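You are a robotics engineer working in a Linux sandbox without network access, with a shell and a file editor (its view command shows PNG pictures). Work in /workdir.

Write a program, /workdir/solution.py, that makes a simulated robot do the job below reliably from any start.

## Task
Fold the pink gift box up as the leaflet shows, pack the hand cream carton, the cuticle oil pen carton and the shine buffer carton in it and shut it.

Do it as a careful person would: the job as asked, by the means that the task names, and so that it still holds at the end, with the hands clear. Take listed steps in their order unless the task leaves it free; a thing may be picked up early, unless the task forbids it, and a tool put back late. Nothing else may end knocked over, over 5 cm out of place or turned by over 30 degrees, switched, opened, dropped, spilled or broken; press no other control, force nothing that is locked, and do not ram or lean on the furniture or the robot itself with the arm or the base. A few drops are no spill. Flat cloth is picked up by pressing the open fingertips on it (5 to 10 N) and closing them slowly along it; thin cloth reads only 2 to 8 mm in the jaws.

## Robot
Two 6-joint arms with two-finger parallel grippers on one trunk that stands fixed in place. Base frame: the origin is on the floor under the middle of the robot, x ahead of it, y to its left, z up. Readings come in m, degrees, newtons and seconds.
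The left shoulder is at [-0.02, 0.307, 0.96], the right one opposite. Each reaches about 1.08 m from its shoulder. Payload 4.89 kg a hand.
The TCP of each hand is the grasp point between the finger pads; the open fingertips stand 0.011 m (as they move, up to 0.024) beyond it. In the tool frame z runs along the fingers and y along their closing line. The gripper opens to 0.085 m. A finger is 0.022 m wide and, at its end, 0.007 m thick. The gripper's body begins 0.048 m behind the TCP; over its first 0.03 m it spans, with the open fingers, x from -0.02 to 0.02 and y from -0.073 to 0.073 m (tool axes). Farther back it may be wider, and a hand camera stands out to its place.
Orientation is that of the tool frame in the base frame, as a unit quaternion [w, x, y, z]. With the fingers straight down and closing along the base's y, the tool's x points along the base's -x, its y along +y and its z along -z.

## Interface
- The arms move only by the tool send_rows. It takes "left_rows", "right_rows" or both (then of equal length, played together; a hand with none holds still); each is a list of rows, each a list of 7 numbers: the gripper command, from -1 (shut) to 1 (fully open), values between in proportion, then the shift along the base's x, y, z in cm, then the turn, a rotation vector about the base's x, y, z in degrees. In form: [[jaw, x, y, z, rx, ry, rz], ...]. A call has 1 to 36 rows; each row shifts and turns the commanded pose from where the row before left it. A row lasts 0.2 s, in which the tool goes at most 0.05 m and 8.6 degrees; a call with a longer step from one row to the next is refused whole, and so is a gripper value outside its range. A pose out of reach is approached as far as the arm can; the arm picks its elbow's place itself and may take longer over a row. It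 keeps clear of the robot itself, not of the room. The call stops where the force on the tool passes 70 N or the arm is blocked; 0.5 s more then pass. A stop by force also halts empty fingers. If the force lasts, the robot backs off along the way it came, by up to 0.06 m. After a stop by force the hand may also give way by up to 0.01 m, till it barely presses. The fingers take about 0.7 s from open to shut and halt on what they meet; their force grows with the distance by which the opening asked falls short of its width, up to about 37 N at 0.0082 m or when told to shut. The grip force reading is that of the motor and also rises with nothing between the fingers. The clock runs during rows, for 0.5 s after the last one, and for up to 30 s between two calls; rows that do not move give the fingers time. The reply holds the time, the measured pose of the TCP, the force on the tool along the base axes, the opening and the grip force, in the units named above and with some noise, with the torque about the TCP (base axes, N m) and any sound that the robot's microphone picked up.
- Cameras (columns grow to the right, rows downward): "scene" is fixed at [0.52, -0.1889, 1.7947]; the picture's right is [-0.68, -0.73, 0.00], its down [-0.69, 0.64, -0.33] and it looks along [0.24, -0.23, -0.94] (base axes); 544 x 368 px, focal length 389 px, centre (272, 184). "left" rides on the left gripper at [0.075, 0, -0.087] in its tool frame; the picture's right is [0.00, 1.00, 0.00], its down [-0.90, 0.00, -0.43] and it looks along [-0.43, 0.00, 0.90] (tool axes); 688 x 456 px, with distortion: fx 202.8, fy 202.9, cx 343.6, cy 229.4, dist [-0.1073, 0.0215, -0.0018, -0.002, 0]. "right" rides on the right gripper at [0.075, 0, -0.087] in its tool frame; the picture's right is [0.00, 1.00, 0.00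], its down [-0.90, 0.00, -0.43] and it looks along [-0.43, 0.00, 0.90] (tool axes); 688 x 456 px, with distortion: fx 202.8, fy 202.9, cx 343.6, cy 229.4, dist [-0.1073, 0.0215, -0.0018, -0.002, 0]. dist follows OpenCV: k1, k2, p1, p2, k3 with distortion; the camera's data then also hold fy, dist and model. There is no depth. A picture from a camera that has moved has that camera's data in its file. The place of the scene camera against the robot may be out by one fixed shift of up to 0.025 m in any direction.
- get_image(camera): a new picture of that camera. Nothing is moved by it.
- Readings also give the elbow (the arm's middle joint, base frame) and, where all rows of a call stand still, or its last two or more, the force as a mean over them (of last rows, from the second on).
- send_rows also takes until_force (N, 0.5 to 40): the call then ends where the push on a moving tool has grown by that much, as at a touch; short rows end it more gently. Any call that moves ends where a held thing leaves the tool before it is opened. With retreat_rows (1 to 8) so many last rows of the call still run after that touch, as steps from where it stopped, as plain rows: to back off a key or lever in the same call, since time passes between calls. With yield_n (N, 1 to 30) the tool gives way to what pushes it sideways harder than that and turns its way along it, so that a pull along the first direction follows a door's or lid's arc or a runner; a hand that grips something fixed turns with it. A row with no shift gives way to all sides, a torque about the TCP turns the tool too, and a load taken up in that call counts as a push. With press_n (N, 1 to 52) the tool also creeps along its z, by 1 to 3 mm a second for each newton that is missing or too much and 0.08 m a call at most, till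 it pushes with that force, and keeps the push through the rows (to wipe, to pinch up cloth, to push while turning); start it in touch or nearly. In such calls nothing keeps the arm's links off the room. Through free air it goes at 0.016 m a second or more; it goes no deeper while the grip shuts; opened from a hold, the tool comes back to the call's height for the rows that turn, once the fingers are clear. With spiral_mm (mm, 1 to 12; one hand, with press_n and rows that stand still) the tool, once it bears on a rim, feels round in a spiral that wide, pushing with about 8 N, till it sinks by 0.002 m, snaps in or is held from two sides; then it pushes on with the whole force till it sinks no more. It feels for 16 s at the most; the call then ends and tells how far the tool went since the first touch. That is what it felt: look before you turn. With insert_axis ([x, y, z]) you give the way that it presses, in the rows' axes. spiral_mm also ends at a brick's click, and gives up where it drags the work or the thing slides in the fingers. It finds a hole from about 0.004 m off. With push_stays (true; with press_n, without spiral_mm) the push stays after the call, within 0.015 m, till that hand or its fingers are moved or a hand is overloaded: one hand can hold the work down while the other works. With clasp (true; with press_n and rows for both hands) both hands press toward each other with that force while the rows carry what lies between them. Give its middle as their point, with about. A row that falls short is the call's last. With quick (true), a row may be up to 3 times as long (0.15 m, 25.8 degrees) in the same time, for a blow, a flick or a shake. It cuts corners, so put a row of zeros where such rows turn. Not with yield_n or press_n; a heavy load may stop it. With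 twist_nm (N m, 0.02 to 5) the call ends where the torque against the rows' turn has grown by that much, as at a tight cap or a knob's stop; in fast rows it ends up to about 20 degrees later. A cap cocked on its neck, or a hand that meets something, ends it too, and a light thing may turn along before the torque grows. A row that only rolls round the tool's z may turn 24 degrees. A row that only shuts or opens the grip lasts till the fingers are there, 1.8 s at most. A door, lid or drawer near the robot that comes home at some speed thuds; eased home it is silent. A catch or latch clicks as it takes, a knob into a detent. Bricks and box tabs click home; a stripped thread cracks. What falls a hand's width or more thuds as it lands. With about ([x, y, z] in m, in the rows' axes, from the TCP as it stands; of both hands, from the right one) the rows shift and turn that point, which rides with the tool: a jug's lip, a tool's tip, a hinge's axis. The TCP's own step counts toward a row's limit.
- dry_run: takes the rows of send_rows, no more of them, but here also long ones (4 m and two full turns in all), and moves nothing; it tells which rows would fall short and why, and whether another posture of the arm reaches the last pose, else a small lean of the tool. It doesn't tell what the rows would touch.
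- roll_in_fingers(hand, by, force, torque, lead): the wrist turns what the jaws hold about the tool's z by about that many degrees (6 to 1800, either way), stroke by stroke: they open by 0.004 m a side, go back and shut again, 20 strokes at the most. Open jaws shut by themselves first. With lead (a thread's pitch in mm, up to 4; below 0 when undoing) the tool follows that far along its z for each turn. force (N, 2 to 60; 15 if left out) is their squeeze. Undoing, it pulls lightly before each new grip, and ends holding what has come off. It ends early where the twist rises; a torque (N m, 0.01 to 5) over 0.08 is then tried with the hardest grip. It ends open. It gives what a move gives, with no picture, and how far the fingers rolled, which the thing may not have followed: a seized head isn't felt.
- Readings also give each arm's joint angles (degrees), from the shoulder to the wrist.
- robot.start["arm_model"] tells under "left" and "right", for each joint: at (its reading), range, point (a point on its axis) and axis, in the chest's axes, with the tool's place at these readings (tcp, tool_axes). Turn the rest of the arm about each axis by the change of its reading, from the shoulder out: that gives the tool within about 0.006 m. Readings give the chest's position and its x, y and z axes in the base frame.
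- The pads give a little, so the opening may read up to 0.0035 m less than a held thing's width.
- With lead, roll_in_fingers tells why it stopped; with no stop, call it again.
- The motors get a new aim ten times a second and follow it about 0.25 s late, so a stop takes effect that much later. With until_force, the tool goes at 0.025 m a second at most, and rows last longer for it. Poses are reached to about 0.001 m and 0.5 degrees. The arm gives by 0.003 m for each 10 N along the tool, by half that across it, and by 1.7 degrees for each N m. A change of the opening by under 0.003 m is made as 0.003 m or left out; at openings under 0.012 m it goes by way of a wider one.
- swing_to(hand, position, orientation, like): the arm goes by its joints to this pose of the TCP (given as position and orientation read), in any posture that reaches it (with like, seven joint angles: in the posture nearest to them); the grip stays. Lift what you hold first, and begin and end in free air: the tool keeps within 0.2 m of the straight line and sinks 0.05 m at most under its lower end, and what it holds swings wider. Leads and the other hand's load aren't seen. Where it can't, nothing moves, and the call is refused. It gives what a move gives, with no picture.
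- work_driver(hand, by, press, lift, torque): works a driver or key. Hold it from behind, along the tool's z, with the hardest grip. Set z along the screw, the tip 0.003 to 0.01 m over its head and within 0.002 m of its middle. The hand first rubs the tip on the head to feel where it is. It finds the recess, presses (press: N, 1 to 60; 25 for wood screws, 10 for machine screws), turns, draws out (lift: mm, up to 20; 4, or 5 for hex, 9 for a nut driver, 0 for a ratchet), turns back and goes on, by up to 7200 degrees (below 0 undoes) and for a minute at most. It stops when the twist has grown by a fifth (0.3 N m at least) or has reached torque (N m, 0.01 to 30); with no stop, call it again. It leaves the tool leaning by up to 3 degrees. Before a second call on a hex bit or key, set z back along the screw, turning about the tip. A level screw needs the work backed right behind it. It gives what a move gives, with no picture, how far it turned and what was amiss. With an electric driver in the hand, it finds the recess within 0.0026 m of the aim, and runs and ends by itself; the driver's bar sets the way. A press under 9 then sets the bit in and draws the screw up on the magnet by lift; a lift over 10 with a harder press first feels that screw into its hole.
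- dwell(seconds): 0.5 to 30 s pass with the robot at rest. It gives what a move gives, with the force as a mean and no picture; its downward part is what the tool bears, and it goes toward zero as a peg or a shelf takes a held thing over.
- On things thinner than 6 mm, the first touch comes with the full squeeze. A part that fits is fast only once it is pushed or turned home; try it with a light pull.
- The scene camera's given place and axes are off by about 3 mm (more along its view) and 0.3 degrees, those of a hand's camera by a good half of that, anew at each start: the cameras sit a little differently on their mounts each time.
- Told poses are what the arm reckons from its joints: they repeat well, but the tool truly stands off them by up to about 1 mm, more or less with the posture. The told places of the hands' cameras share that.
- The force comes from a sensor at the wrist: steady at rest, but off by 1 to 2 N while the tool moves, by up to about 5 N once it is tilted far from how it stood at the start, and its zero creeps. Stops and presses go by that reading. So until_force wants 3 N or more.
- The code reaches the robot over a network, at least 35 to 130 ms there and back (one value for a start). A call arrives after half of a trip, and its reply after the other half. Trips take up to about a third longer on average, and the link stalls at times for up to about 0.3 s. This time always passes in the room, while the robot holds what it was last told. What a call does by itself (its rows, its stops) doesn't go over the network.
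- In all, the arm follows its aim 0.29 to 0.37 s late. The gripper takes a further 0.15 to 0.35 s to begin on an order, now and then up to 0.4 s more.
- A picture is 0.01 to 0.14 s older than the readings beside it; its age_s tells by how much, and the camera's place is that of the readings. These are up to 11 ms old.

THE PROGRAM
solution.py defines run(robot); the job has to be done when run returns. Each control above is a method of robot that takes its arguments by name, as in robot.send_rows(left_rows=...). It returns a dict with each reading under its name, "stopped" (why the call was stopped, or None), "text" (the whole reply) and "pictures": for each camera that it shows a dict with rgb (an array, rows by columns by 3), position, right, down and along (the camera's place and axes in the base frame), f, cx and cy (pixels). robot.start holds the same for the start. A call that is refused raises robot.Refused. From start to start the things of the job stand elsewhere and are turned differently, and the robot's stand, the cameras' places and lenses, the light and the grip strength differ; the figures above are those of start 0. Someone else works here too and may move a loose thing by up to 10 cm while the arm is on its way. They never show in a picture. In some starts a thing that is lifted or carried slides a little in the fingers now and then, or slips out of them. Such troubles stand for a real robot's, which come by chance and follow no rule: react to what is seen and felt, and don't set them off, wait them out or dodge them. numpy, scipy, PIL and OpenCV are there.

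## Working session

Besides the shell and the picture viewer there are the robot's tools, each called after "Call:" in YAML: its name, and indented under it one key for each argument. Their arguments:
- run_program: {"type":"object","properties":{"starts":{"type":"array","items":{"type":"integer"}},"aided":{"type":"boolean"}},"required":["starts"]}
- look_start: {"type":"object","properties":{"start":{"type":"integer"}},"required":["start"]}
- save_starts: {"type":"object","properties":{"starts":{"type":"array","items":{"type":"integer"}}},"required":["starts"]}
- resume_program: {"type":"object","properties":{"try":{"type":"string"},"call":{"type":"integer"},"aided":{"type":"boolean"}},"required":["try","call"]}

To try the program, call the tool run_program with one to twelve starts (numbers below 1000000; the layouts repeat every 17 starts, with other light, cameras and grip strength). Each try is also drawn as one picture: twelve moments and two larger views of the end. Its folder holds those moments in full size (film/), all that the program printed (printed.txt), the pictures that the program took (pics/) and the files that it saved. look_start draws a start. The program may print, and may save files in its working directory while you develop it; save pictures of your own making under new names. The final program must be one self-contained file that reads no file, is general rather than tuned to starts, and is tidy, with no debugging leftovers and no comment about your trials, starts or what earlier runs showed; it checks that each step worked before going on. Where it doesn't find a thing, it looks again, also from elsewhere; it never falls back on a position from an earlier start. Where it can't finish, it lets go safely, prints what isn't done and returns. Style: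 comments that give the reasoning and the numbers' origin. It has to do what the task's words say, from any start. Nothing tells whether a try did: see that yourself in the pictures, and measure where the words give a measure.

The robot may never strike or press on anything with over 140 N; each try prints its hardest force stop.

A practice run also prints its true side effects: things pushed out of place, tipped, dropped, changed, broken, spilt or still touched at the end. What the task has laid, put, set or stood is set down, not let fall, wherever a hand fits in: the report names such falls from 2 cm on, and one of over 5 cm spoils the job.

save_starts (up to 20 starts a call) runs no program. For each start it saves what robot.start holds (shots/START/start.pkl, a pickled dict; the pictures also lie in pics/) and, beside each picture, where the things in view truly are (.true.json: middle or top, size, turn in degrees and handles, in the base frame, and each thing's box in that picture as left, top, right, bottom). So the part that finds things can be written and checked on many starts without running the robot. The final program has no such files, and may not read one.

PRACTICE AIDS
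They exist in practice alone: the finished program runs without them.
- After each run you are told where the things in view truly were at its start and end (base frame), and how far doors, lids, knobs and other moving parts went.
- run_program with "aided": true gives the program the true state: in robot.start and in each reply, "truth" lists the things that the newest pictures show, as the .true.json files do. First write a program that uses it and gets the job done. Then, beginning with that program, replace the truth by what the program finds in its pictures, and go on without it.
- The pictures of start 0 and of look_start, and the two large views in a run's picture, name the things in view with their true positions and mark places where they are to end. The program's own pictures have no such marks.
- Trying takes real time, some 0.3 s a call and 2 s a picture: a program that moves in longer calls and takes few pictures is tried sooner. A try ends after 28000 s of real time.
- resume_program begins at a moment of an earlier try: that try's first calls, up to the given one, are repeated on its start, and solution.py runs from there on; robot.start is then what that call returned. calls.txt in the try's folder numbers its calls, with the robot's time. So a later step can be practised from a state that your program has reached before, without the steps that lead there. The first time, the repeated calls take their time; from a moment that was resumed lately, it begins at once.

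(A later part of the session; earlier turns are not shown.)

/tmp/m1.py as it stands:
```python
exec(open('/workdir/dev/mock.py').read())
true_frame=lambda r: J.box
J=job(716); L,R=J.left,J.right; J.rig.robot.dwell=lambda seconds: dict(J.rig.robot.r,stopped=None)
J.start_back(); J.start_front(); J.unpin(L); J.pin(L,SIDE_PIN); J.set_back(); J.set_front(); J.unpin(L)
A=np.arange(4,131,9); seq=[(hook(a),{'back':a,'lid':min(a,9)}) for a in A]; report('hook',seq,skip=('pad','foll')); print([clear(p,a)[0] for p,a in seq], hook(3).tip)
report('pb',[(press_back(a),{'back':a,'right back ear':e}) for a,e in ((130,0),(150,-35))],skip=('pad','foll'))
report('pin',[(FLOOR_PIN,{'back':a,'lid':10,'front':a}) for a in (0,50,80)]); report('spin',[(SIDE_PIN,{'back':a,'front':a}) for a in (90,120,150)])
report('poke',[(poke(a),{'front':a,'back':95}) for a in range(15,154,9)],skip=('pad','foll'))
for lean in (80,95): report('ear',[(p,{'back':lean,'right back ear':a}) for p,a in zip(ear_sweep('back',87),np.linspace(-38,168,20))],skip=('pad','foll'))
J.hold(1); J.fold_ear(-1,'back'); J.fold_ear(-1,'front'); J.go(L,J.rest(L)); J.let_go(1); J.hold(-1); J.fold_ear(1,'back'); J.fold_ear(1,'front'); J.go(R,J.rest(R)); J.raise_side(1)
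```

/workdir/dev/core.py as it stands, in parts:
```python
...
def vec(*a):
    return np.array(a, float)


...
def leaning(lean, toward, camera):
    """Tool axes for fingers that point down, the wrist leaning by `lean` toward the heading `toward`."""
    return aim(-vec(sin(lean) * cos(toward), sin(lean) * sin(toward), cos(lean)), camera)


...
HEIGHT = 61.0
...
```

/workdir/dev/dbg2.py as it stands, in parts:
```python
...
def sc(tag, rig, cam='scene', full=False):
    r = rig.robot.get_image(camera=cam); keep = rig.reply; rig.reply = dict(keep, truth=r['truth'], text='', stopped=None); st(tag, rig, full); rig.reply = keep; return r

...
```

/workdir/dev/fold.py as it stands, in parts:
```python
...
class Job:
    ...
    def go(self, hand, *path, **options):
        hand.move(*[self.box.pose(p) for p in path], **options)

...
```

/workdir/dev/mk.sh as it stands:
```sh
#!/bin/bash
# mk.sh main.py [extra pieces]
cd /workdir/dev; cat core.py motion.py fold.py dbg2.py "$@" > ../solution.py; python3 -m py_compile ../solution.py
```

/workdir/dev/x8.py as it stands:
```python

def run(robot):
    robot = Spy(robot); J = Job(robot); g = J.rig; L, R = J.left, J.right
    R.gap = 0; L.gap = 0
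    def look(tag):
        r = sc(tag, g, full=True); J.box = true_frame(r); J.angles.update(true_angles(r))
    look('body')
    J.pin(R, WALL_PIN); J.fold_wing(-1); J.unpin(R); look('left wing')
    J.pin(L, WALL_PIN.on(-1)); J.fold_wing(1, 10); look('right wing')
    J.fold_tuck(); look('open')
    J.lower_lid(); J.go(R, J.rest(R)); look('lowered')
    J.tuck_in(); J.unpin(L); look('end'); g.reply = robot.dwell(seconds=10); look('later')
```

```bash
cd /workdir; cat dev/fold.py
```

```text
# ---------------------------------------------------------------------------
# Folding. Poses are in the box's frame.
# ---------------------------------------------------------------------------

class Job:
    def __init__(self, robot):
        self.rig = Rig(robot)
        self.left, self.right = self.rig.left, self.rig.right
        self.box, self.angles = None, {}

    def go(self, hand, *path, **options):
        hand.move(*[self.box.pose(p) for p in path], **options)

    def at(self, hand):
        p = hand.pose
        return Pose(self.box.local(p.tip), self.box.axes.T @ p.axes, p.gap)

    def rest(self, hand):
        return Pose(vec(hand.side * 230, -140, 240), aim(-Z, -V), hand.gap)

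    def withdraw(self, hand, by=60):
        self.go(hand, self.at(hand).back(by), pace=20)
        self.go(hand, self.rest(hand))

    def pin(self, hand, pose, force=22):
        self.go(hand, pose.back(60) + 50 * Z, pose + 25 * Z)
        self.go(hand, pose + 3 * Z, pace=6)
        hand.press(-Z, force, rest=18, stay=True)

    def unpin(self, hand):
        self.go(hand, self.at(hand) + 12 * Z, pace=6)
        self.withdraw(hand, 90)

    def start_back(self):
        self.pin(self.left, LEVER, 7)
        sc('lever', self.rig)
        under = hook(7)
        self.go(self.right, under + vec(110, 0, 90), under + 70 * U)
        self.go(self.right, under, pace=15)
        self.go(self.left, LEVER + 3 * Z, pace=1)
        self.go(self.left, LEVER + 50 * Z, pace=15)
        self.box = true_frame(sc('on hook', self.rig))
        self.pin(self.left, FLOOR_PIN, 35)
        self.swing(self.right, hook, 7, 75, 22)
        self.angles["back"] = 35
        self.go(self.right, self.at(self.right) + 50 * U, pace=15)
        self.go(self.right, self.at(self.right) + 120 * Z, self.rest(self.right))

    def start_front(self):
        hand, axes = self.right, aim(-Z, -V)
        low = Pose(vec(40, -111.5 - 17, -6.5), axes)
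        self.go(hand, low + 50 * Z)
        self.go(hand, low, pace=10)
        if hand.feel(self.box.axes @ (13 * V), force=3, pace=0.5) is None:
            raise Trouble("the front wall's edge was not felt")
        edge = Pose(self.at(hand).tip, axes)
        def at(a):
            return edge + 60 * vec(0, 1 - cos(a), sin(a))
        hand.press(self.box.axes @ V, 11, [self.box.pose(at(a)) for a in range(2, 42, 2)], rest=4)
        sc('lifted %s %s' % (edge.tip, self.at(hand).tip - at(40).tip), self.rig)
        self.go(hand, at(75) + -8 * Z, pace=8)
        sc('top', self.rig)
        self.go(hand, at(40) + -4 * Z, at(20) + -10 * V, pace=8)
        self.angles["front"] = 36

    def swing(self, hand, poser, start, top, end, then=(), hold=0):
        self.go(hand, *[poser(a) for a in np.r_[start, steps(start, top, 7)]], *then, pace=14)
        if hold:
            self.rig.reply = self.rig.robot.dwell(seconds=hold)
        sc('top', self.rig)
        self.go(hand, *then[::-1], *[poser(a) for a in np.r_[top, steps(top, end, 7)]], pace=14)

    def set_back(self, top=153):
        hand, start = self.right, self.angles["back"] - 15
        then = [touching(on_panel("lid", 52, 205, {"back": 130, "lid": 9}, 1.5), inward("back", {"back": 135}), leaning(25, 10, -V))]
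        then += [press_back(a) for a in np.r_[130, steps(130, top, 4)]]
        self.go(hand, self.rest(hand) + 200 * V, hook(start) + vec(70, 0, 90), hook(start) + 45 * U)
        self.swing(hand, hook, start, 130, 68, then, hold=12)
        self.angles["back"] = 86
        self.go(hand, self.at(hand) + 100 * U, pace=19)
        self.go(hand, self.rest(hand))

    def set_front(self, top=153):
        hand, start = self.right, self.angles["front"] - 12
        self.go(hand, poke(start) + vec(0, -45, 90), poke(start) + -30 * V)
        self.swing(hand, poke, start, top, 68, hold=12)
        self.angles["front"] = 86
        self.go(hand, self.at(hand) + -30 * V, pace=15)
        self.go(hand, self.rest(hand))

    def hold(self, side):
        hand, pose = self.rig.hand(side), HOLD.on(side)
        self.go(hand, pose.opened(40) + 90 * Z, pose.opened(40), pace=25)
        hand.grip(0)
        self.angles["front"] = 90

    def let_go(self, side):
        hand = self.rig.hand(side)
        hand.grip(40)
        self.go(hand, self.at(hand) + 70 * Z, pace=20)
        self.go(hand, self.rest(hand).opened(0))

    def fold_ear(self, side, wall):
        hand = self.rig.hand(side)
        path = [p.on(side) for p in ear_sweep(wall, self.angles[wall])]
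        aside = side * 55 * U if wall == "back" else 45 * Z
        self.go(hand, path[0] + 1.5 * aside + 50 * Z, path[0] + aside, path[0], pace=25)
        self.go(hand, *path, pace=12)
        sc('ear', self.rig)
        self.go(hand, *path[::-1][:12], pace=12)
        self.angles[f"{hand.name} {wall} ear"] = 86
        self.go(hand, self.at(hand).back(70), pace=20)

    def right_back(self, side):
        hand = self.rig.hand(side)
        path = [nudge_back(a).on(side) for a in np.r_[62, steps(62, 98, 6)]]
        self.go(hand, self.rest(hand) + vec(side * 30, 170, -40), path[0].back(60), path[0])
        self.go(hand, *path, pace=10)
        sc('nudged', self.rig)
        self.go(hand, *path[:1:-1], pace=6)
        self.angles["back"] = 86
        self.go(hand, self.at(hand).back(60), self.rest(hand) + vec(side * 30, 170, -40), self.rest(hand))

    def raise_side(self, side):
        hand, holder = self.rig.hand(side), self.rig.hand(-side)
        start = max(7, self.angles.get(f"{hand.name} outer", 0) - 15)
        path = [side_sweep(a).on(side) for a in np.r_[start, steps(start, 90, 7)]]
        held = self.at(holder)
        if start == 7:
            self.go(holder, held + vec(0, 2, 19), held + vec(0, 7, 38), pace=8)
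        self.go(hand, path[0] + vec(side * 60, 0, 50), path[0] + side * 40 * U)
        self.go(hand, path[0], pace=10)
        if start == 7:
            sc('under', self.rig)
            self.go(holder, held + vec(0, 2, 19), held, pace=8)
        self.go(hand, *path, pace=12)

    def leave_side(self, side):
        hand = self.rig.hand(side)
        self.go(hand, *[side_sweep(a).on(side) for a in steps(90, 35, 7)], pace=10)
        self.angles[f"{hand.name} outer"] = 46
        self.go(hand, self.at(hand) + side * 50 * U, self.rest(hand))

    def roll_side(self, side):
        hand = self.rig.hand(side)
        self.go(hand, *[p.on(side) for p in roll_over()], pace=8)
        sc('over', self.rig, hand.name)
        path = [p.on(side) for p in roll_down()]
        for i in range(0, 12, 3):
            print(hand.send(hand.rows([self.box.pose(p) for p in path[i:i + 3]], 4), until_force=25) or '', end='')
            sc('down', self.rig, hand.name)
        hand.grip(0)
        sc('shut', self.rig, hand.name)
        for f in (30, 38, 44):
            hand.press(-Z, f, rest=12, stay=True)
            sc('press %d z %.1f %s' % (f, self.at(hand).tip[2], self.rig.reply.get('heard')), self.rig, hand.name)
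        self.go(hand, self.at(hand) + 3 * Z, pace=10)
        hand.grip(24)
        self.go(hand, self.at(hand) + 70 * Z, pace=10)
        self.angles.update({f"{hand.name} {part}": 90 for part in ("outer", "top", "inner")})
        sc('off', self.rig, hand.name)
        self.go(hand, self.rest(hand).opened(0))

    def fold_wing(self, side, hold=0):
        hand = self.rig.hand(side)
        path = [wing_sweep(a).on(side) for a in np.linspace(-8, 172, 19)]
        self.go(hand, path[0] + vec(side * 70, -60, 50), path[0] + vec(side * 50, 12, 10), path[0] + 12 * V)
        for i in range(0, 19, 5):
            self.go(hand, *path[i:i + 5], pace=8)
            sc('wing', self.rig)
        if hold:
            self.rig.reply = self.rig.robot.dwell(seconds=hold)
        self.go(hand, *path[:7:-1], pace=5)
        self.angles[f"{hand.name} wing"] = 92
        self.go(hand, self.at(hand).back(50), pace=15)
        self.go(hand, self.rest(hand).opened(0))

    def fold_tuck(self):
        hand = self.right
        self.go(hand, pinch_tuck(0, 0).opened(30) + 60 * Z)
        self.go(hand, pinch_tuck(0, 0).opened(30), pace=15)
        hand.grip(0)
        self.go(hand, *[pinch_tuck(*a) for a in np.linspace((0, 0), (-60, 112), 15)], pace=8)
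        sc('tuck', self.rig)
        self.go(hand, *[pinch_tuck(*a) for a in np.linspace((-60, 112), (-27, 58), 8)], pace=8)
        hand.grip(25)
        self.angles.update(lid=-27, tuck=58)
        self.go(hand, self.at(hand).back(50), pace=15)
        self.go(hand, self.rest(hand).opened(0))

    def lower_lid(self):
        hand, start = self.right, self.angles["lid"] - 12
        self.go(hand, self.rest(hand) + 250 * V, pull_lid(start) + 100 * Z)
        self.go(hand, pull_lid(start), pace=15)
        for a in (0, 20, 40, 60, 80):
            self.go(hand, *[pull_lid(x) for x in steps(start, a, 6)], pace=8); start = a
            sc('lid', self.rig)
        self.go(hand, *[pull_lid(a) for a in steps(80, 10, 6)], pace=8)
        self.angles.update(lid=35)
        self.go(hand, self.at(hand) + 60 * Z, pace=15)

    def tuck_in(self):
        hand = self.right
        bends = [(50, t) for t in np.linspace(40, 113, 10)] + [(a, 113) for a in np.linspace(53, 68, 6)]
        path = [wrap_corner(*b) for b in bends]
        self.go(hand, path[0] + 70 * Z)
        self.go(hand, path[0], pace=8)
        sc('on', self.rig)
        self.go(hand, *path[:10], pace=5)
        sc('wrapped', self.rig, 'right')
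        self.go(hand, *path[10:], pace=5)
        sc('entered', self.rig, 'right')
        self.go(hand, *[push_lid(a) for a in np.linspace(68, 86, 7)], pace=5)
        sc('down', self.rig)
        for f in (5, 12, 20, 30):
            hand.press(-Z, f, rest=10, stay=True)
            sc('press %d z %.1f' % (f, self.at(hand).tip[2]), self.rig)
        self.go(hand, self.at(hand) + 20 * Z, pace=4)
        self.go(hand, self.at(hand) + 60 * Z, self.rest(hand).opened(0))


HOLD = Pose(vec(37, -FLOOR_V, 41), leaning(34, 0, -U))


def ear_sweep(wall, lean, top=168):
    name, path = f"right {wall} ear", []
    for a in np.linspace(-38, top, 20):
        angles = {wall: lean, name: a}
        axes, v = leaning(15, 0, -V), -FLOOR_V - 28
        if wall == "back":
            axes = leaning(np.interp(a, [50, 120], [61, 40]), np.interp(a, [30, 130], [0, -35]), -V)
            axes, v = rot(U, (lean - 90) * np.interp(a, [30, 120], [1, 0])) @ axes, FLOOR_V + np.interp(a, [50, 120], [28, 16])
        path.append(touching(on_panel(name, EAR_U + 36, v, angles, 1.5), inward(name, angles), axes))
    return path


def nudge_back(a):
    angles = {"back": a}
    return touching(on_panel("right wing", 116, 165, angles, 1.5), inward("back", angles), leaning(35, 0, Z))


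def side_sweep(a):
    angles = {"right outer": a}
    point = on_panel("right inner", 195, np.interp(a, [15, 60], [-25, 0]), angles, 1.5)
    return touching(point, inward("right inner", angles), leaning(50, 0, -V))


def roll_over():
    path = []
    for a in np.linspace(0, 90, 10)[1:]:
        angles = {"right outer": 90, "right top": a}
        point, n = on_panel("right inner", 197, 0, angles, 1.5), inward("right inner", angles)
        axes, gap = rot(U, a * 12 / 90) @ leaning(50 - a * 35 / 90, 0, -V), np.interp(a, [0, 60], [0, 72])
        across = axes[:, 1] * np.sign(axes[0, 1])
        x, y, _ = abs(n @ axes)
        finger = point - n * (x * PAD_WIDTH / 2 + y * PAD_THICK / 2)
        path.append(Pose(finger + across * (gap + PAD_THICK) / 2, axes, gap))
    return path


def roll_down():
    path = []
    for a in np.linspace(0, 90, 13)[1:]:
        inside = on_panel("right inner", 197, 0, {"right outer": 90, "right top": 90, "right inner": a}, 1.5)
        width = max(FLOOR_U + 1.5 + np.interp(a, [0, 20, 50], [20, 8, 1]) - inside[0], 12.5)
        lean, tilt = np.interp(a, [0, 45], [15, 0]), np.interp(a, [0, 80], [12, 36])
        axes, gap = rot(U, tilt) @ leaning(lean, 0, -V), width / cos(lean)
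        across = axes[:, 1] * np.sign(axes[0, 1])
        finger = inside + vec(0, (tilt - 12) * 31 / 24, 11 * sin(tilt) * cos(a))
        path.append(Pose(finger + across * gap / 2, axes, gap))
    return path


LEVER = touching(vec(-30, -98, 1.5), -Z, leaning(20, 270, -U))
FLOOR_PIN = touching(vec(-10, 0, 1.5), -Z, leaning(38, 195, -V))
SIDE_PIN = touching(vec(-172, 0, 1.5), -Z, leaning(35, 180, -V))


def hook(a):
    angles = {"back": a, "lid": min(a, 9)}
    n = inward("tuck", angles)
    pose = touching(on_panel("tuck", 72.5, 236, angles, 1.5), n, leaning(55, 345, -V)).back(-20) + -5 * n
    return pose


def press_back(a):
    angles = {"back": a}
    return touching(on_panel("back", 25, 99, angles, 1.5), inward("back", angles), leaning(12, 60, -V))


def poke(a):
    angles = {"front": a}
    axes = leaning(np.interp(a, [110, 160], [45, 30]), 270, U)
    return touching(on_panel("front", 35, -100, angles, 1.5), inward("front", angles), axes)


def finger(point, direction, axes, gap, other):
    """The open hand of which one fingertip touches like that, the other finger lying toward `other`."""
    x, y, _ = abs(direction @ axes)
    across = axes[:, 1] * np.sign(axes[:, 1] @ other)
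    return Pose(point - direction * (x * PAD_WIDTH + y * PAD_THICK) / 2 + across * (gap + PAD_THICK) / 2, axes, gap)


WALL_PIN = touching(vec(82.5, -25, HEIGHT + 1.5), -Z, leaning(55, 0, -V))


def wing_sweep(a):
    angles = {"back": 90, "right wing": a}
    point = on_panel("right wing", WING_U + np.interp(a, [110, 170], [42, 32]), 168, angles, 1.5)
    front = finger(point, inward("right wing", angles), leaning(78, 0, Z), 0, V).tip[1]
    gap = 50 if a < 90 else min(50, FLOOR_V + 2 - front + np.interp(a, [100, 130], [12, 0]))
    return finger(point, inward("right wing", angles), leaning(78, 0, Z), gap, V)


def pinch_tuck(lid, tuck):
    return Pose(on_panel("tuck", 0, TUCK_V + 26, {"back": 90, "lid": lid, "tuck": tuck}), rot(U, lid + tuck) @ aim(-Z, U))


def pull_lid(a):
    angles = {"back": 90, "lid": a}
    if a < 0:
        return touching(on_panel("lid", 10, TUCK_V, angles, 1.5) - 20 * Z, -V, aim(-Z, -V))
    return touching(on_panel("lid", 10, TUCK_V - 20, angles, 1.5), inward("lid", angles), aim(-Z, -V))


def wrap_corner(lid, tuck):
    angles = {"back": 90, "lid": lid, "tuck": tuck}
    rear, front = on_panel("lid", 0, TUCK_V - 22, angles, 1.5), on_panel("tuck", 0, TUCK_V + 35, angles, 1.5)
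    across = unit(rear - front)
    return Pose((rear + front) / 2, aim(np.cross(across, U), U), np.linalg.norm(rear - front))


def push_lid(a):
    angles = {"back": 90, "lid": a}
    axes = leaning(np.interp(a, [68, 86], [25, 10]), 270, U)
    return finger(on_panel("lid", 0, TUCK_V - 22, angles, 1.5), inward("lid", angles), axes, 62, -V)
```

```bash
cd /workdir; cat dev/m1.py; cat dev/mock.py; cat dev/check.py; cat dev/cam.py; cat dev/mont.py; ls start0 start0/pics
```

```text
exec(open('/workdir/dev/mock.py').read())
J=job(729,-212,front=90,back=90,**{f'{s}_{p}':90 for s in ('left','right') for p in ('outer','top','inner','front_ear','back_ear')}); L,R=J.left,J.right; A=dict(J.angles)
J.pin(R, WALL_PIN); J.fold_wing(-1); J.unpin(R); J.pin(L, WALL_PIN.on(-1)); J.fold_wing(1); J.fold_tuck(); J.lower_lid(); J.go(R,J.rest(R)); J.tuck_in(); J.angles.update(lid=90,tuck=90); J.unpin(L)
print([clear(wing_sweep(a),{**A,'right wing':a})[:2] for a in np.linspace(-8,172,10)], wing_sweep(172).gap)
A.update({'left wing':95,'right wing':95})
report('tuck',[(pinch_tuck(*a),{**A,'lid':a[0],'tuck':a[1]}) for a in np.linspace((0,0),(-60,112),8)],skip=('pad','foll'))
report('pull',[(pull_lid(a),{**A,'lid':a,'tuck':58}) for a in range(-40,81,10)],skip=('pad','foll'))
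B=[(50,t) for t in (40,60,80,100,113)]+[(60,113),(68,113)]
print([(clear(wrap_corner(*b),{**A,'lid':b[0],'tuck':b[1]}),round(wrap_corner(*b).gap),round(np.degrees(np.arcsin(wrap_corner(*b).axes[1,2])))) for b in B])
print([clear(push_lid(a),{**A,'lid':a,'tuck':170-a}) for a in (68,77,86,90)], push_lid(68).tip, wrap_corner(68,113).tip)
print([clear(WALL_PIN,{**A,'lid':a,'tuck':90,'right wing':88},but=('right top','right outer','right inner')) for a in (0,30,60,90)])
# offline run of the motion code: reports clearances of free moves (pace>=20), hand-hand gaps, reach
exec(open('/workdir/dev/check.py').read())
import traceback
for _f in ('motion', 'fold'): exec(compile(open('/workdir/dev/%s.py' % _f).read(), _f, 'exec'))
def st(*a, **k): pass
def sc(*a, **k): pass
class Mock:
    def __init__(s, F):
        s.start = {k: v for k, v in pickle.load(open('/workdir/shots/10/start.pkl', 'rb')).items() if k != 'pictures'}; s.start['stopped'] = None
        s.r = dict(s.start); s.q = {'left': None, 'right': None}; s.F = F; s.J = None; s.lim = 5
    def local(s, h, p, R, gap):
        return Pose(s.F.local(p + R[:, 2] * tip_depth(gap)), s.F.axes.T @ R, gap)
    def get(s, h):
        w, x, y, z = s.r[h + '_orientation']
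        return np.array(s.r[h + '_position']) * 1000, Rotation.from_quat([x, y, z, w]).as_matrix(), s.r[h + '_finger_gap'] * 1000
    def send_rows(s, left_rows=None, right_rows=None, **o):
        fr = sys._getframe(); pace = 0; where = []
        while fr:
            if fr.f_code.co_name == 'move': pace = fr.f_locals['pace']
            if fr.f_code.co_filename == 'fold' and fr.f_code.co_name != 'go': where.append('%s:%d' % (fr.f_code.co_name, fr.f_lineno))
            fr = fr.f_back
        for h, rows in (('left', left_rows), ('right', right_rows)):
            if not rows: continue
            if 'until_force' in o: rows = rows[:max(1, len(rows) // 2)]
            p, R, gap = s.get(h); other = s.local(h, *s.get('left' if h == 'right' else 'right')); w = (99,); hh = (99,); lo = (99,); e = 0; el = 180; w2 = 90; j6 = 0
            for r in rows:
                assert np.linalg.norm(r[1:4]) <= 5 and np.linalg.norm(r[4:]) <= 8.6
                n = 1 + int(np.linalg.norm(r[1:4]) * 10 / 8)
                for k in range(n):
                    p = p + np.array(r[1:4]) * 10 / n; R = Rotation.from_rotvec(np.radians(r[4:]) / n).as_matrix() @ R; gap = (r[0] + 1) * 42.5
                    P = s.local(h, p, R, gap)
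                    if pace >= 20: w = min(w, clear(P, s.J.angles))
                hh = min(hh, hands(P, other)); lo = min(lo, low(P))
                s.q[h], er = ik(h, Pose(p + R[:, 2] * tip_depth(gap), R, gap), s.q[h]); e = max(e, er); el = min(el, abs(s.q[h][3])); w2 = min(w2, abs(s.q[h][5])); j6 = max(j6, abs(s.q[h][6]))
            x, y, z, ww = Rotation.from_matrix(R).as_quat()
            s.r.update({h + '_position': p / 1000, h + '_orientation': [ww, x, y, z], h + '_finger_gap': gap / 1000})
            msg = [('box', w)] * int(w[0] < s.lim) + [('hands', hh)] * int(hh[0] < 20) + [('low', lo)] * int(lo[0] < 6) + [('ik', round(e))] * int(e > 1) + [('elbow', round(el))] * int(el < 25) + [('wrist2', round(w2))] * int(w2 < 20) + [('j6', round(j6))] * int(j6 > 165)
            if msg: print(h[0].upper(), '<'.join(where), str(msg).replace('np.float64', '').replace("'", '').replace('(', '').replace(')', ''))
        return dict(s.r, stopped='touch' if 'until_force' in o else None)
def job(x=735, y=-200, yaw=-90, **angles):
    m = Mock(Frame(x, y, 759.5, yaw)); J = Job(m); m.J = J; J.box = m.F; J.angles = {k.replace('_', ' '): v for k, v in angles.items()}
    J.left.grip(0); J.right.grip(0); J.go(J.left, J.rest(J.left), pace=19); J.go(J.right, J.rest(J.right), pace=19); return J
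import pickle, sys
exec(open('/workdir/dev/core.py').read())
def seg_box(a, b, hx, ht):
    a, b = vec(0, *a), vec(0, *b); z = unit(b - a); x = vec(1, 0, 0)
    return ((a + b) / 2, np.column_stack([x, np.cross(z, x), z]), vec(hx, ht, np.linalg.norm(b - a) / 2 + ht * 0.6))
def abox(x0, x1, y0, y1, z0, z1):
    return (vec(x0 + x1, y0 + y1, z0 + z1) / 2, np.eye(3), abs(vec(x1 - x0, y1 - y0, z1 - z0)) / 2)
def hand_boxes(gap):
    h, t = gap / 2, tip_depth(gap); B = {}
    drv = np.array([np.interp(gap, [0, 42, 85], [56, 65, 66]), np.interp(gap, [0, 42, 85], [-64, -76, -89])])
    for s in (1, -1):
        B['pad%d' % s] = abox(-11, 11, s * h, s * (h + 7.2), t - 37.5, t)
        B['foll%d' % s] = abox(-8, 8, s * (h + 7), s * (h + 12), t - 40, t - 6)
        B['knuck%d' % s] = seg_box((s * (h + 8), t - 44), (s * (h + 26), t - 49), 13.5, 6)
        B['coup%d' % s] = seg_box((s * (h + 26), t - 49), (s * drv[0], drv[1]), 13.5, 6)
        B['link%d' % s] = seg_box((s * (h + 8), t - 46), (s * 13, -82), 19.5, 5.5)
        B['drv%d' % s] = seg_box((s * 30, -85), (s * drv[0], drv[1]), 12, 7)
    B['palm'] = abox(-15, 15, -22, 22, -95, -48); B['palm2'] = abox(-20, 20, -42, 42, -95, -70)
    B['cam'] = abox(64, 98, -20, 20, -117, -80); B['arm'] = abox(37, 66, -8, 8, -127, -103); B['block'] = abox(-56, -32, -20, 20, -125, -80)
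    for k in range(2):
        Rk = rot(Z, 45 * k); B['base%d' % k] = (vec(0, 0, -131), Rk, vec(37.5, 17, 39)); B['base%d' % (k + 2)] = (vec(0, 0, -131), Rk, vec(17, 37.5, 39))
        B['wrist%d' % k] = (vec(0, 0, -235), Rk, vec(42, 19, 65)); B['wrist%d' % (k + 2)] = (vec(0, 0, -235), Rk, vec(19, 42, 65))
    return B
def sdf(pose, P, skip=()):
    q = (P - pose.tcp) @ pose.axes; best = (1e9, None, None)
    for n, (c, R, h) in hand_boxes(pose.gap).items():
        if n.rstrip('-0123') in skip: continue
        d = abs((q - c) @ R) - h; d = np.linalg.norm(np.maximum(d, 0), axis=1) + np.minimum(d.max(1), 0)
        i = d.argmin()
        if d[i] < best[0]: best = (d[i], n, i)
    return best
def hand_points(pose):
    g = np.array(np.meshgrid(*[np.linspace(-1, 1, 4)] * 3)).reshape(3, -1).T; N = []; P = []
    for n, (c, R, h) in hand_boxes(pose.gap).items(): P.append(c + (g * h) @ R.T); N += [n] * len(g)
    return pose.tcp + np.vstack(P) @ pose.axes.T, N
_S = {}
for n, (_, _, _, o) in PANELS.items():
    o = np.array(o, float); pts = []
    for a, b in zip(o, np.roll(o, -1, 0)): pts += list(np.linspace(a, b, int(np.linalg.norm(b - a) / 2) + 2))
    for u in np.arange(o[:, 0].min(), o[:, 0].max(), 4):
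        for v in np.arange(o[:, 1].min(), o[:, 1].max(), 4):
            if cv2.pointPolygonTest(o.astype(np.float32), (float(u), float(v)), False) > 0: pts.append((u, v))
    _S[n] = np.c_[np.array(pts), np.zeros(len(pts))]
def box_points(angles, only=None, but=()):
    T = placed(angles); P = []; N = []
    for n, s in _S.items():
        if n in but or (only and n not in only): continue
        P.append(s @ T[n][0].T + T[n][1]); N += [n] * len(s)
    return np.vstack(P), N
def clear(pose, angles, skip=(), but=(), only=None):
    P, N = box_points(angles, only, but); d, part, i = sdf(pose, P, skip)
    return round(d - 1.5, 1), part, N[i]
def low(pose):
    P, N = hand_points(pose); m = np.array([not n.startswith(('pad', 'foll')) for n in N]); i = np.where(m)[0][P[m, 2].argmin()]
    return round(P[i, 2] + 1.5, 1), N[i]
def hands(a, b):
    P, N = hand_points(b); d, part, i = sdf(a, P); return round(d, 1), part, N[i]
def report(tag, seq, skip=('pad',), other=None):
    """seq: list of (pose, angles)"""
    w = min(((clear(p, a, skip), i) for i, (p, a) in enumerate(seq)), key=lambda x: x[0][0])
    w2 = min(((clear(p, a), i) for i, (p, a) in enumerate(seq)), key=lambda x: x[0][0])
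    s = '%s: body %s@%d all %s@%d low %s' % (tag, w[0], w[1], w2[0], w2[1], min(low(p) for p, a in seq))
    if other is not None: s += ' hands %s' % (min(hands(p, other) for p, a in seq),)
    print(s.replace('np.float64', '').replace("'", ''))
MODEL = pickle.load(open('/workdir/shots/10/start.pkl', 'rb'))['arm_model']
def fk(h, q):
    m = MODEL[h]; p = np.array(m['tcp']); R = np.array(m['tool_axes']).T
    for j in (6, 5, 4, 3, 1, 0):
        r = rot(m['axis'][j], q[j] - m['at'][j]); c = np.array(m['point'][j]); p = c + r @ (p - c); R = r @ R
    return (p + [0, 0, 0.96]) * 1000, R
def ik(h, pose, q0=None):
    m = MODEL[h]; q0 = np.array(m['at'] if q0 is None else q0, float); J = [0, 1, 3, 4, 5, 6]
    def f(x):
        q = q0.copy(); q[J] = x; p, R = fk(h, q)
        return np.r_[p - pose.tcp, 200 * Rotation.from_matrix(R @ pose.axes.T).as_rotvec()]
    lo, hi = np.array(m['range'])[J].T
    r = least_squares(f, np.clip(q0[J], lo + 1e-3, hi - 1e-3), bounds=(lo, hi)); q = q0.copy(); q[J] = r.x
    return q, np.linalg.norm(r.fun)
def reachable(h, poses, F=Frame(734, -230, 759.5, -90)):
    q = None; out = []
    for p in poses:
        q, e = ik(h, F.pose(p), q); out.append((e, q))
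    Q = np.array([o[1] for o in out])
    print('   ik', h, 'err %.1f' % max(o[0] for o in out), 'min', Q.min(0).round()[[0, 1, 3, 4, 5, 6]], 'max', Q.max(0).round()[[0, 1, 3, 4, 5, 6]])
import json, cv2, numpy as np
def load(f):
    p = json.load(open(f[:-4] + '.json')); p['rgb'] = cv2.imread(f)[:, :, ::-1].copy()
    for k in ('position', 'right', 'down', 'along', 'dist'):
        if k in p: p[k] = np.array(p[k], float)
    return p
def project(pic, P):
    d = np.asarray(P) - pic['position']
    z = d @ pic['along']; x = d @ pic['right'] / z; y = d @ pic['down'] / z
    if 'dist' in pic:
        k1, k2, p1, p2, k3 = pic['dist']; r2 = x * x + y * y; s = 1 + r2 * (k1 + r2 * (k2 + r2 * k3))
        x, y = x * s + 2 * p1 * x * y + p2 * (r2 + 2 * x * x), y * s + p1 * (r2 + 2 * y * y) + 2 * p2 * x * y
    return np.stack([pic['cx'] + pic['f'] * x, pic['cy'] + pic.get('fy', pic['f']) * y], -1)
def rectify(pic, o, A, B, a0, a1, b0, b1, ppm):
    a, b = np.meshgrid(np.arange(a0, a1, 1 / ppm), np.arange(b1, b0, -1 / ppm))
    px = project(pic, o + (a[..., None] * A + b[..., None] * B) / 1000).astype(np.float32)
    return cv2.remap(pic['rgb'], px[..., 0] - 0.5, px[..., 1] - 0.5, cv2.INTER_CUBIC)
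def grid(im, a0, a1, b0, b1, ppm, st=10):
    im = im[:, :, ::-1].copy(); o = im.copy()
    for a in range(int(np.ceil(a0 / st)) * st, int(a1), st):
        x = int(round((a - a0) * ppm)); cv2.line(o, (x, 0), (x, im.shape[0]), (255, 0, 0) if a % 50 else (0, 0, 0), 1)
        if a % (2*st) == 0: cv2.putText(im, str(a), (x + 1, 12), 0, 0.4, (0, 255, 255), 1); cv2.putText(o, str(a), (x + 1, 12), 0, 0.4, (0, 255, 255), 1)
    for b in range(int(np.ceil(b0 / st)) * st, int(b1), st):
        y = int(round((b1 - b) * ppm)); cv2.line(o, (0, y), (im.shape[1], y), (255, 0, 0) if b % 50 else (0, 0, 0), 1)
        if b % (2*st) == 0: cv2.putText(im, str(b), (1, y - 1), 0, 0.4, (0, 255, 255), 1); cv2.putText(o, str(b), (1, y - 1), 0, 0.4, (0, 255, 255), 1)
    return cv2.addWeighted(im, 0.75, o, 0.25, 0)
import sys,glob,cv2,numpy as np,os
# mont.py RUN [cols] [scale] names...
run=sorted(glob.glob('/workdir/runs/%s*'%sys.argv[1]))[-1] if sys.argv[1]!='-' else sorted(glob.glob('/workdir/runs/*'))[-1]
cols=int(sys.argv[2]); sc=float(sys.argv[3])
fs=[]
for p in sys.argv[4:]:
    if ':' in p:
        p,a,b=p.split(':'); l=[f for f in sorted(glob.glob(run+'/pics/'+p+'.png')) if not os.path.basename(f).startswith('000')]; fs+=l[int(a or 0):int(b) if b else None]
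    else: fs+=sorted(glob.glob(run+'/pics/'+p+'.png'))+sorted(glob.glob(run+'/'+p+'.png'))
ims=[]
for f in fs:
    im=cv2.imread(f)
    if os.environ.get('ROT') and 'scene' not in f: im=cv2.rotate(im,cv2.ROTATE_180)
    if os.environ.get('CROP') and 'scene' in f:
        x0,y0,x1,y1=map(int,os.environ['CROP'].split(',')); im=im[y0:y1,x0:x1]
    im=cv2.resize(im,(int(688*sc),int(456*sc)),interpolation=cv2.INTER_CUBIC if sc>=0.8 else cv2.INTER_AREA)
    cv2.putText(im,os.path.basename(f)[:-4],(4,16),0,0.5,(0,255,255),1); ims.append(im)
while len(ims)%cols: ims.append(ims[0]*0)
cv2.imwrite('/tmp/a.png',np.vstack([np.hstack(ims[i:i+cols]) for i in range(0,len(ims),cols)])); print(run,len(fs))
start0:
pics

start0/pics:
000_left.json
000_left.png
000_right.json
000_right.png
000_scene.json
000_scene.png
```

View /workdir/start0/pics/000_scene.png

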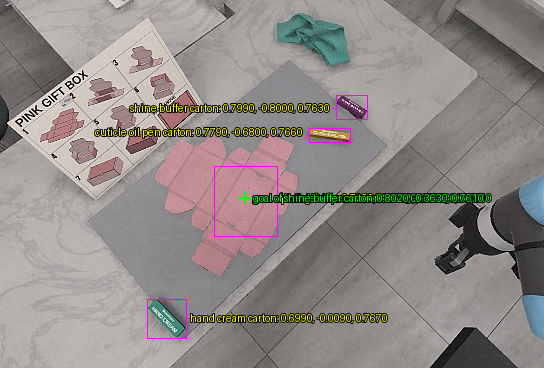

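```bash
cd /workdir/dev; python3 - <<'E'
s=open('fold.py').read()
s=s.replace("leaning(78, 0, Z)","leaning(70, 0, Z)")
s=s.replace("vec(82.5, -25, HEIGHT + 1.5)","vec(84, -25, HEIGHT + 1.5)")
s=s.replace("for a in np.linspace(53, 68, 6)]","for a in np.linspace(53, 65, 5)]")
s=s.replace("        self.go(hand, path[0] + 70 * Z)\n        self.go(hand, path[0], pace=8)\n        sc('on', self.rig)","        self.go(hand, path[0] + vec(60, -30, 120), path[0] + 70 * Z)\n        self.go(hand, path[0], pace=8)\n        sc('on', self.rig)")
s=s.replace("np.linspace(68, 86, 7)], pace=5)","np.linspace(66, 86, 11)], pace=5)")
s=s.replace("np.interp(a, [68, 86], [25, 10])","np.interp(a, [66, 78, 86], [50, 25, 10])")
open('fold.py','w').write(s)
E
python3 m1.py
```

```text
R tuck_in:221 [box, -7.0, knuck-1, tuck]
[(np.float64(-2.8), 'foll-1'), (np.float64(-2.3), 'foll-1'), (np.float64(0.3), 'pad-1'), (np.float64(0.7), 'pad-1'), (np.float64(0.2), 'pad-1'), (np.float64(0.2), 'pad-1'), (np.float64(0.2), 'pad-1'), (np.float64(0.5), 'pad1'), (np.float64(0.3), 'pad-1'), (np.float64(0.3), 'pad-1')] 8.387716790206802
tuck: body ((8.8), knuck-1, tuck)@0 all ((-1.5), pad-1, tuck)@0 low ((131.0), knuck1)
pull: body ((-1.4), link1, tuck)@0 all ((-1.4), link1, tuck)@0 low ((116.9), knuck1)
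[((np.float64(0.2), 'pad1', 'tuck'), 55, -15), ((np.float64(0.3), 'pad1', 'tuck'), 51, -3), ((np.float64(0.3), 'pad1', 'tuck'), 46, 10), ((np.float64(0.3), 'pad1', 'tuck'), 40, 24), ((np.float64(0.3), 'pad1', 'tuck'), 36, 34), ((np.float64(0.3), 'pad1', 'tuck'), 36, 44), ((np.float64(-0.1), 'pad1', 'front'), 36, 52)]
[(np.float64(0.3), 'pad-1', 'lid'), (np.float64(0.0), 'pad-1', 'lid'), (np.float64(0.2), 'pad-1', 'lid'), (np.float64(0.2), 'pad-1', 'lid')] [  0.         -42.65340604  69.69481172] [  0.         -30.71928484  77.33764744]
[(np.float64(4.4), 'pad-1', 'right front ear'), (np.float64(0.2), 'pad1', 'right wing'), (np.float64(0.8), 'pad1', 'right wing'), (np.float64(4.4), 'pad-1', 'right front ear')]
```

```bash
cd /workdir/dev; sed -n 221p fold.py; ./mk.sh x8.py
```

```text
        self.go(hand, self.at(hand) + 60 * Z, self.rest(hand).opened(0))
```

Call:
resume_program:
  try: "032_start10"
  call: 195
  aided: true

```text
start 10: the program ran to its end; ended at 592 s after 88 calls; force stops 0; side effects: none; picture: runs/033_start10/film.png
truly, at the start (base frame, m): pink gift box middle [0.734, -0.215, 0.759], turned -91.0 degrees; hand cream carton middle [0.786, 0.14, 0.767], turned 76.0 degrees; pink gift box inside top [0.738, -0.215, 0.761], turned -91.0 degrees; cuticle oil pen carton middle [0.742, -0.612, 0.766], turned 35.0 degrees; shine buffer carton middle [0.876, -0.611, 0.766], turned -82.0 degrees; pink gift box left front ear middle [0.655, -0.107, 0.759], turned to -0.0 degrees (shut 90.0, open 0.0); pink gift box left inner wall middle [0.737, -0.029, 0.759], turned to -0.0 degrees (shut 90.0, open 0.0); pink gift box left wall top middle [0.737, -0.062, 0.759], turned to -0.0 degrees (shut 90.0, open 0.0);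 pink gift box left outer wall middle [0.736, -0.096, 0.759], turned to 0.0 degrees (shut 90.0, open 0.0); pink gift box front wall middle [0.653, -0.214, 0.759], turned to 0.0 degrees (shut 90.0, open 0.0); pink gift box left back ear middle [0.816, -0.109, 0.759], turned to 0.0 degrees (shut 90.0, open 0.0); pink gift box right inner wall middle [0.732, -0.401, 0.759], turned to -0.0 degrees (shut 90.0, open 0.0); pink gift box right front ear middle [0.652, -0.322, 0.759], turned to -0.0 degrees (shut 90.0, open 0.0); pink gift box right wall top middle [0.732, -0.368, 0.759], turned to -0.0 degrees (shut 90.0, open 0.0); pink gift box right outer wall middle [0.733, -0.334, 0.759], turned to 0.0 degrees (shut 90.0, open 0.0); pink gift box back wall middle [0.817, -0.216, 0.759], turned to -0.0 degrees (shut 90.0, open 0.0)
truly, at the end (base frame, m): pink gift box middle [0.731, -0.212, 0.759], turned -85.0 degrees; hand cream carton middle [0.787, 0.14, 0.767], turned 76.0 degrees; pink gift box inside top [0.735, -0.212, 0.761], turned -85.0 degrees; cuticle oil pen carton middle [0.742, -0.612, 0.766], turned 35.0 degrees; shine buffer carton middle [0.876, -0.611, 0.766], turned -82.0 degrees; pink gift box right wall top middle [0.738, -0.297, 0.82], turned to 93.1 degrees (shut 90.0, open 0.0); pink gift box left wall top middle [0.725, -0.127, 0.82], turned to 94.0 degrees (shut 90.0, open 0.0); pink gift box right front ear middle [0.709, -0.299, 0.789], turned to 89.4 degrees (shut 90.0, open 0.0); pink gift box right outer wall middle [0.738, -0.3, 0.79], turned to 89.6 degrees (shut 90.0, open 0.0); pink gift box right inner wall middle [0.738, -0.293, 0.79], turned to 86.2 degrees (shut 90.0, open 0.0); pink gift box left outer wall middle [0.724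, -0.124, 0.79], turned to 89.6 degrees (shut 90.0, open 0.0); pink gift box right lid wing middle [0.738, -0.284, 0.797], turned to 102.9 degrees (shut 90.0, open 0.0); pink gift box left lid wing middle [0.727, -0.136, 0.796], turned to 91.5 degrees (shut 90.0, open 0.0); pink gift box left inner wall middle [0.725, -0.131, 0.79], turned to 85.3 degrees (shut 90.0, open 0.0); pink gift box right back ear middle [0.766, -0.295, 0.788], turned to 89.5 degrees (shut 90.0, open 0.0); pink gift box front wall middle [0.68, -0.216, 0.79], turned to 89.3 degrees (shut 90.0, open 0.0)
truly, parts that move: pink gift box left front ear turns from 90 (shut) to 0 (open) degrees: -0 at the start, -0 to -0 on the way, -0 at the end; pink gift box left inner wall turns from 90 (shut) to 0 (open) degrees: -0 at the start, -0 to 85.3 on the way, 85.3 at the end; pink gift box left wall top turns from 90 (shut) to 0 (open) degrees: -0 at the start, -0 to 94.2 on the way, 94 at the end; pink gift box left outer wall turns from 90 (shut) to 0 (open) degrees: 0 at the start, 0 to 90.4 on the way, 89.6 at the end; pink gift box front wall turns from 90 (shut) to 0 (open) degrees: 0 at the start, 0 to 90 on the way, 89.3 at the end; pink gift box left back ear turns from 90 (shut) to 0 (open) degrees: 0 at the start, 0 to 0 on the way, 0 at the end; pink gift box right inner wall turns from 90 (shut) to 0 (open) degrees: -0 at the start, -0 to 109.4 on the way, 86.2 at the end; pink gift box right front ear turns from 90 (shut) to 0 (open) degrees: -0 at the start, -0 to 90 on the way, 89.4 at the end
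body L0,-1,-0 R-0,0,-0 729,-212,759/-86 t0 rfe=89 rbe=89 lo=90 lt=94 li=85 ro=90 rt=93 ri=86 
wing L0,-1,-0 R-0,-3,20 730,-212,762/-86 t2 F=90 lw=21 
wing L-1,-0,-1 R-2,-4,23 730,-212,763/-85 t3 LID=5 lw=72 
wing L-2,-1,-1 R-2,-4,22 730,-212,764/-86 t3 LID=1 lw=124 
wing L-0,-1,-1 R-1,-4,23 730,-212,763/-86 t3 lw=172 
left wing L0,0,0 R0,0,-0 731,-212,759/-86 t0 rfe=89 rbe=89 lo=90 lt=94 li=85 ro=90 rt=93 ri=86 lw=92 
wing L-3,-1,23 R4,-2,1 731,-212,760/-86 t0 LID=6 rw=21 
wing L-4,1,23 R3,-3,1 730,-212,761/-86 t1 rw=74 
wing L-3,-0,22 R1,-3,1 731,-212,761/-86 t1 LID=0 rw=129 
wing L-4,1,22 R2,-7,5 731,-212,762/-86 t2 LID=-1 rw=172 
right wing L-2,-1,22 R1,-0,-0 732,-211,760/-85 t0 F=90 B=90 lo=90 lt=94 li=85 rt=93 ri=86 lw=92 rw=103 
tuck L-1,-2,22 R0,-1,4 732,-211,759/-85 t0 B=88 LID=-54 T=109 
open L-2,-2,22 R0,0,-0 732,-211,760/-85 t0 F=90 B=91 LID=-27 T=56 rfe=89 lo=90 lt=94 li=85 rt=93 ri=86 lw=92 
lid L-2,-1,22 R1,0,-0 LID=-2 
lid L-1,-2,22 R1,0,0 732,-212,760/-85 t0 LID=18 
lid L-1,-2,22 R2,0,1 731,-212,759/-86 t0 LID=37 
lid L-1,-2,22 R2,-0,1 LID=57 
lid L-2,-2,22 R1,0,2 LID=78 
lowered L-1,-1,22 R0,-0,0 731,-212,759/-86 t0 F=90 B=91 LID=40 T=56 lo=90 lt=94 li=85 rt=93 ri=86 lw=92 rw=103 
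on L-2,-2,22 R0,0,1 LID=47 
wrapped L-1,-2,22 R-4,-0,2 732,-212,759/-85 t0 B=89 LID=54 T=104 
entered L-1,-2,22 R-3,-1,1 LID=69 T=108 
down L-1,-2,22 R-1,-1,2 LID=84 T=95 
press 5 z 55.7 L-1,-2,22 R1,-0,2 LID=89 T=91 
press 12 z 50.7 L-1,-2,21 R0,-1,12 LID=92 T=88 
press 20 z 49.2 L-1,-1,21 R3,0,20  
press 30 z 46.9 L-1,-2,21 R10,-1,30 731,-212,759/-85 t0 
end L-0,-0,-0 R0,0,-0 731,-212,759/-85 t0 F=89 rfe=89 rbe=90 lo=90 lt=94 li=85 ro=90 rt=93 ri=86 lw=92 rw=103 
later L-0,-0,-0 R0,-0,0 731,-212,759/-85 t0 F=89 rfe=89 rbe=90 lo=90 lt=94 li=85 ro=90 rt=93 ri=86 lw=92 rw=103
```

```bash
cd /workdir; ls runs/033_start10/pics | tail -12; grep -n "click\|heard" runs/033_start10/printed.txt runs/033_start10/calls.txt | head; ls runs/033_start10; ROT=1 python3 dev/mont.py 033 2 0.8 '*right*:0:4' '*scene*:-2:'
```

```text
313_scene.json
313_scene.png
315_scene.json
315_scene.png
317_scene.json
317_scene.png
319_scene.json
319_scene.png
325_scene.json
325_scene.png
327_scene.json
327_scene.png
calls.txt
film
film.png
pics
printed.txt
solution.py
/workdir/runs/033_start10 5
```

View /workdir/runs/033_start10/film.png

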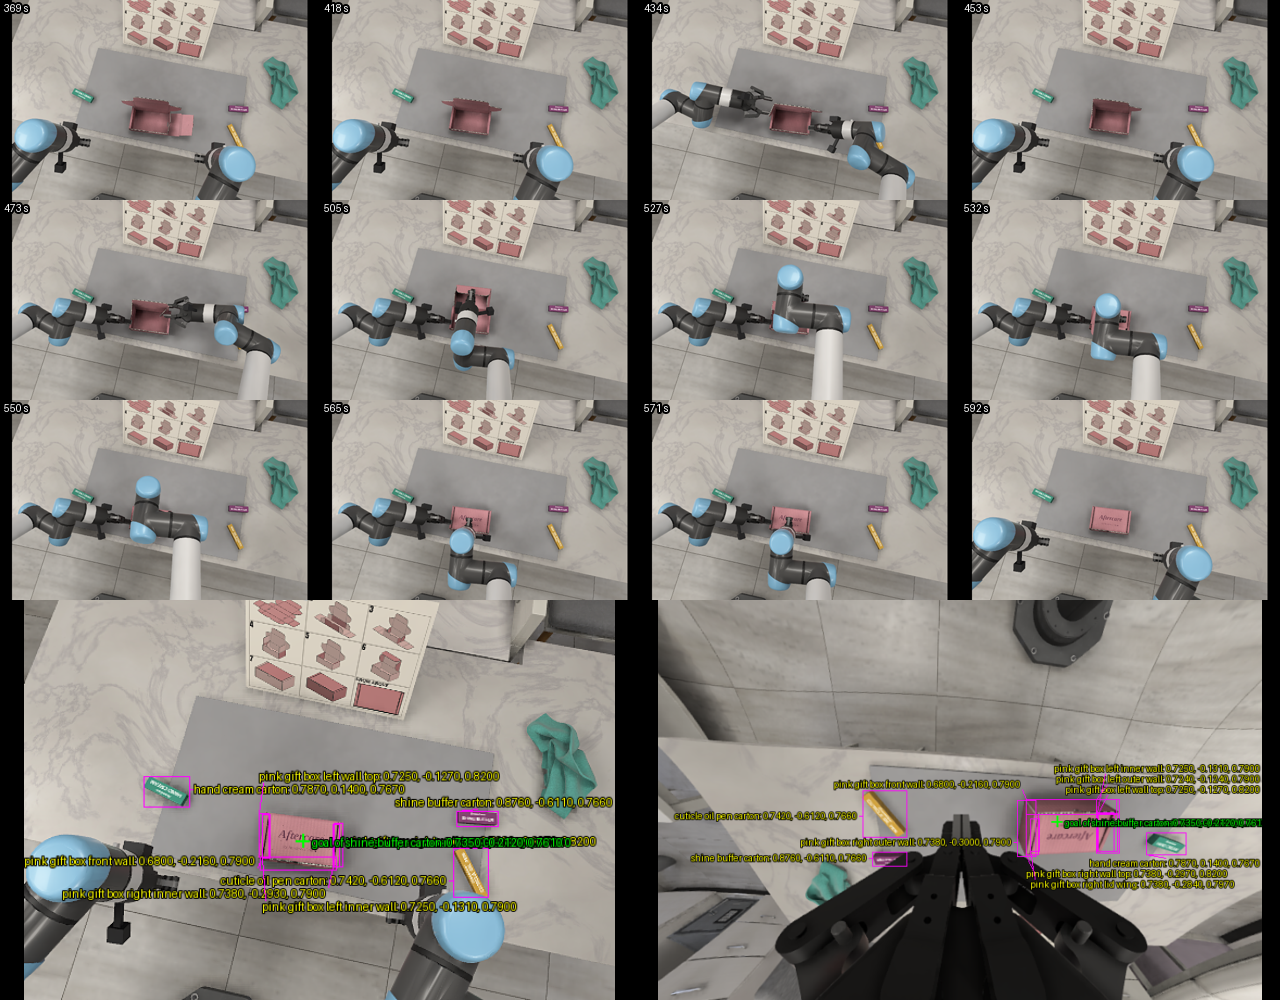

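```bash
cd /workdir; ls runs/033_start10/film; tail -30 runs/033_start10/calls.txt | cut -c1-220; python3 - <<'E'
import cv2,glob
fs=sorted(glob.glob('/workdir/runs/033_start10/film/*'))
im=cv2.imread(fs[-1]); print(fs[-3:],im.shape)
s=cv2.imread('/workdir/runs/033_start10/pics/327_scene.png')
cv2.imwrite('/tmp/a.png',cv2.resize(s[170:290,200:350],None,fx=5,fy=5,interpolation=cv2.INTER_CUBIC))
E
```

```text
00_369s.png
01_418s.png
02_434s.png
03_453s.png
04_473s.png
05_505s.png
06_527s.png
07_532s.png
08_550s.png
09_565s.png
10_571s.png
11_592s.png
254 534.0 s get_image
255 539.5 s send_rows
256 541.1 s send_rows
257 543.4 s send_rows
258 543.4 s get_image
259 547.2 s send_rows
260 549.7 s send_rows
261 549.7 s get_image
262 553.1 s send_rows
263 553.2 s get_image
264 555.9 s send_rows
265 556.0 s get_image
266 559.5 s send_rows
267 559.5 s get_image
268 562.3 s send_rows
269 562.3 s get_image
270 565.1 s send_rows
271 565.1 s get_image
272 567.8 s send_rows
273 567.9 s get_image
274 570.6 s send_rows
275 570.7 s get_image
276 572.4 s send_rows
277 575.9 s send_rows
278 577.0 s send_rows
279 578.8 s send_rows
280 580.9 s send_rows
281 580.9 s get_image
282 591.5 s dwell
283 591.5 s get_image
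['/workdir/runs/033_start10/film/09_565s.png', '/workdir/runs/033_start10/film/10_571s.png', '/workdir/runs/033_start10/film/11_592s.png'] (400, 640, 3)
```

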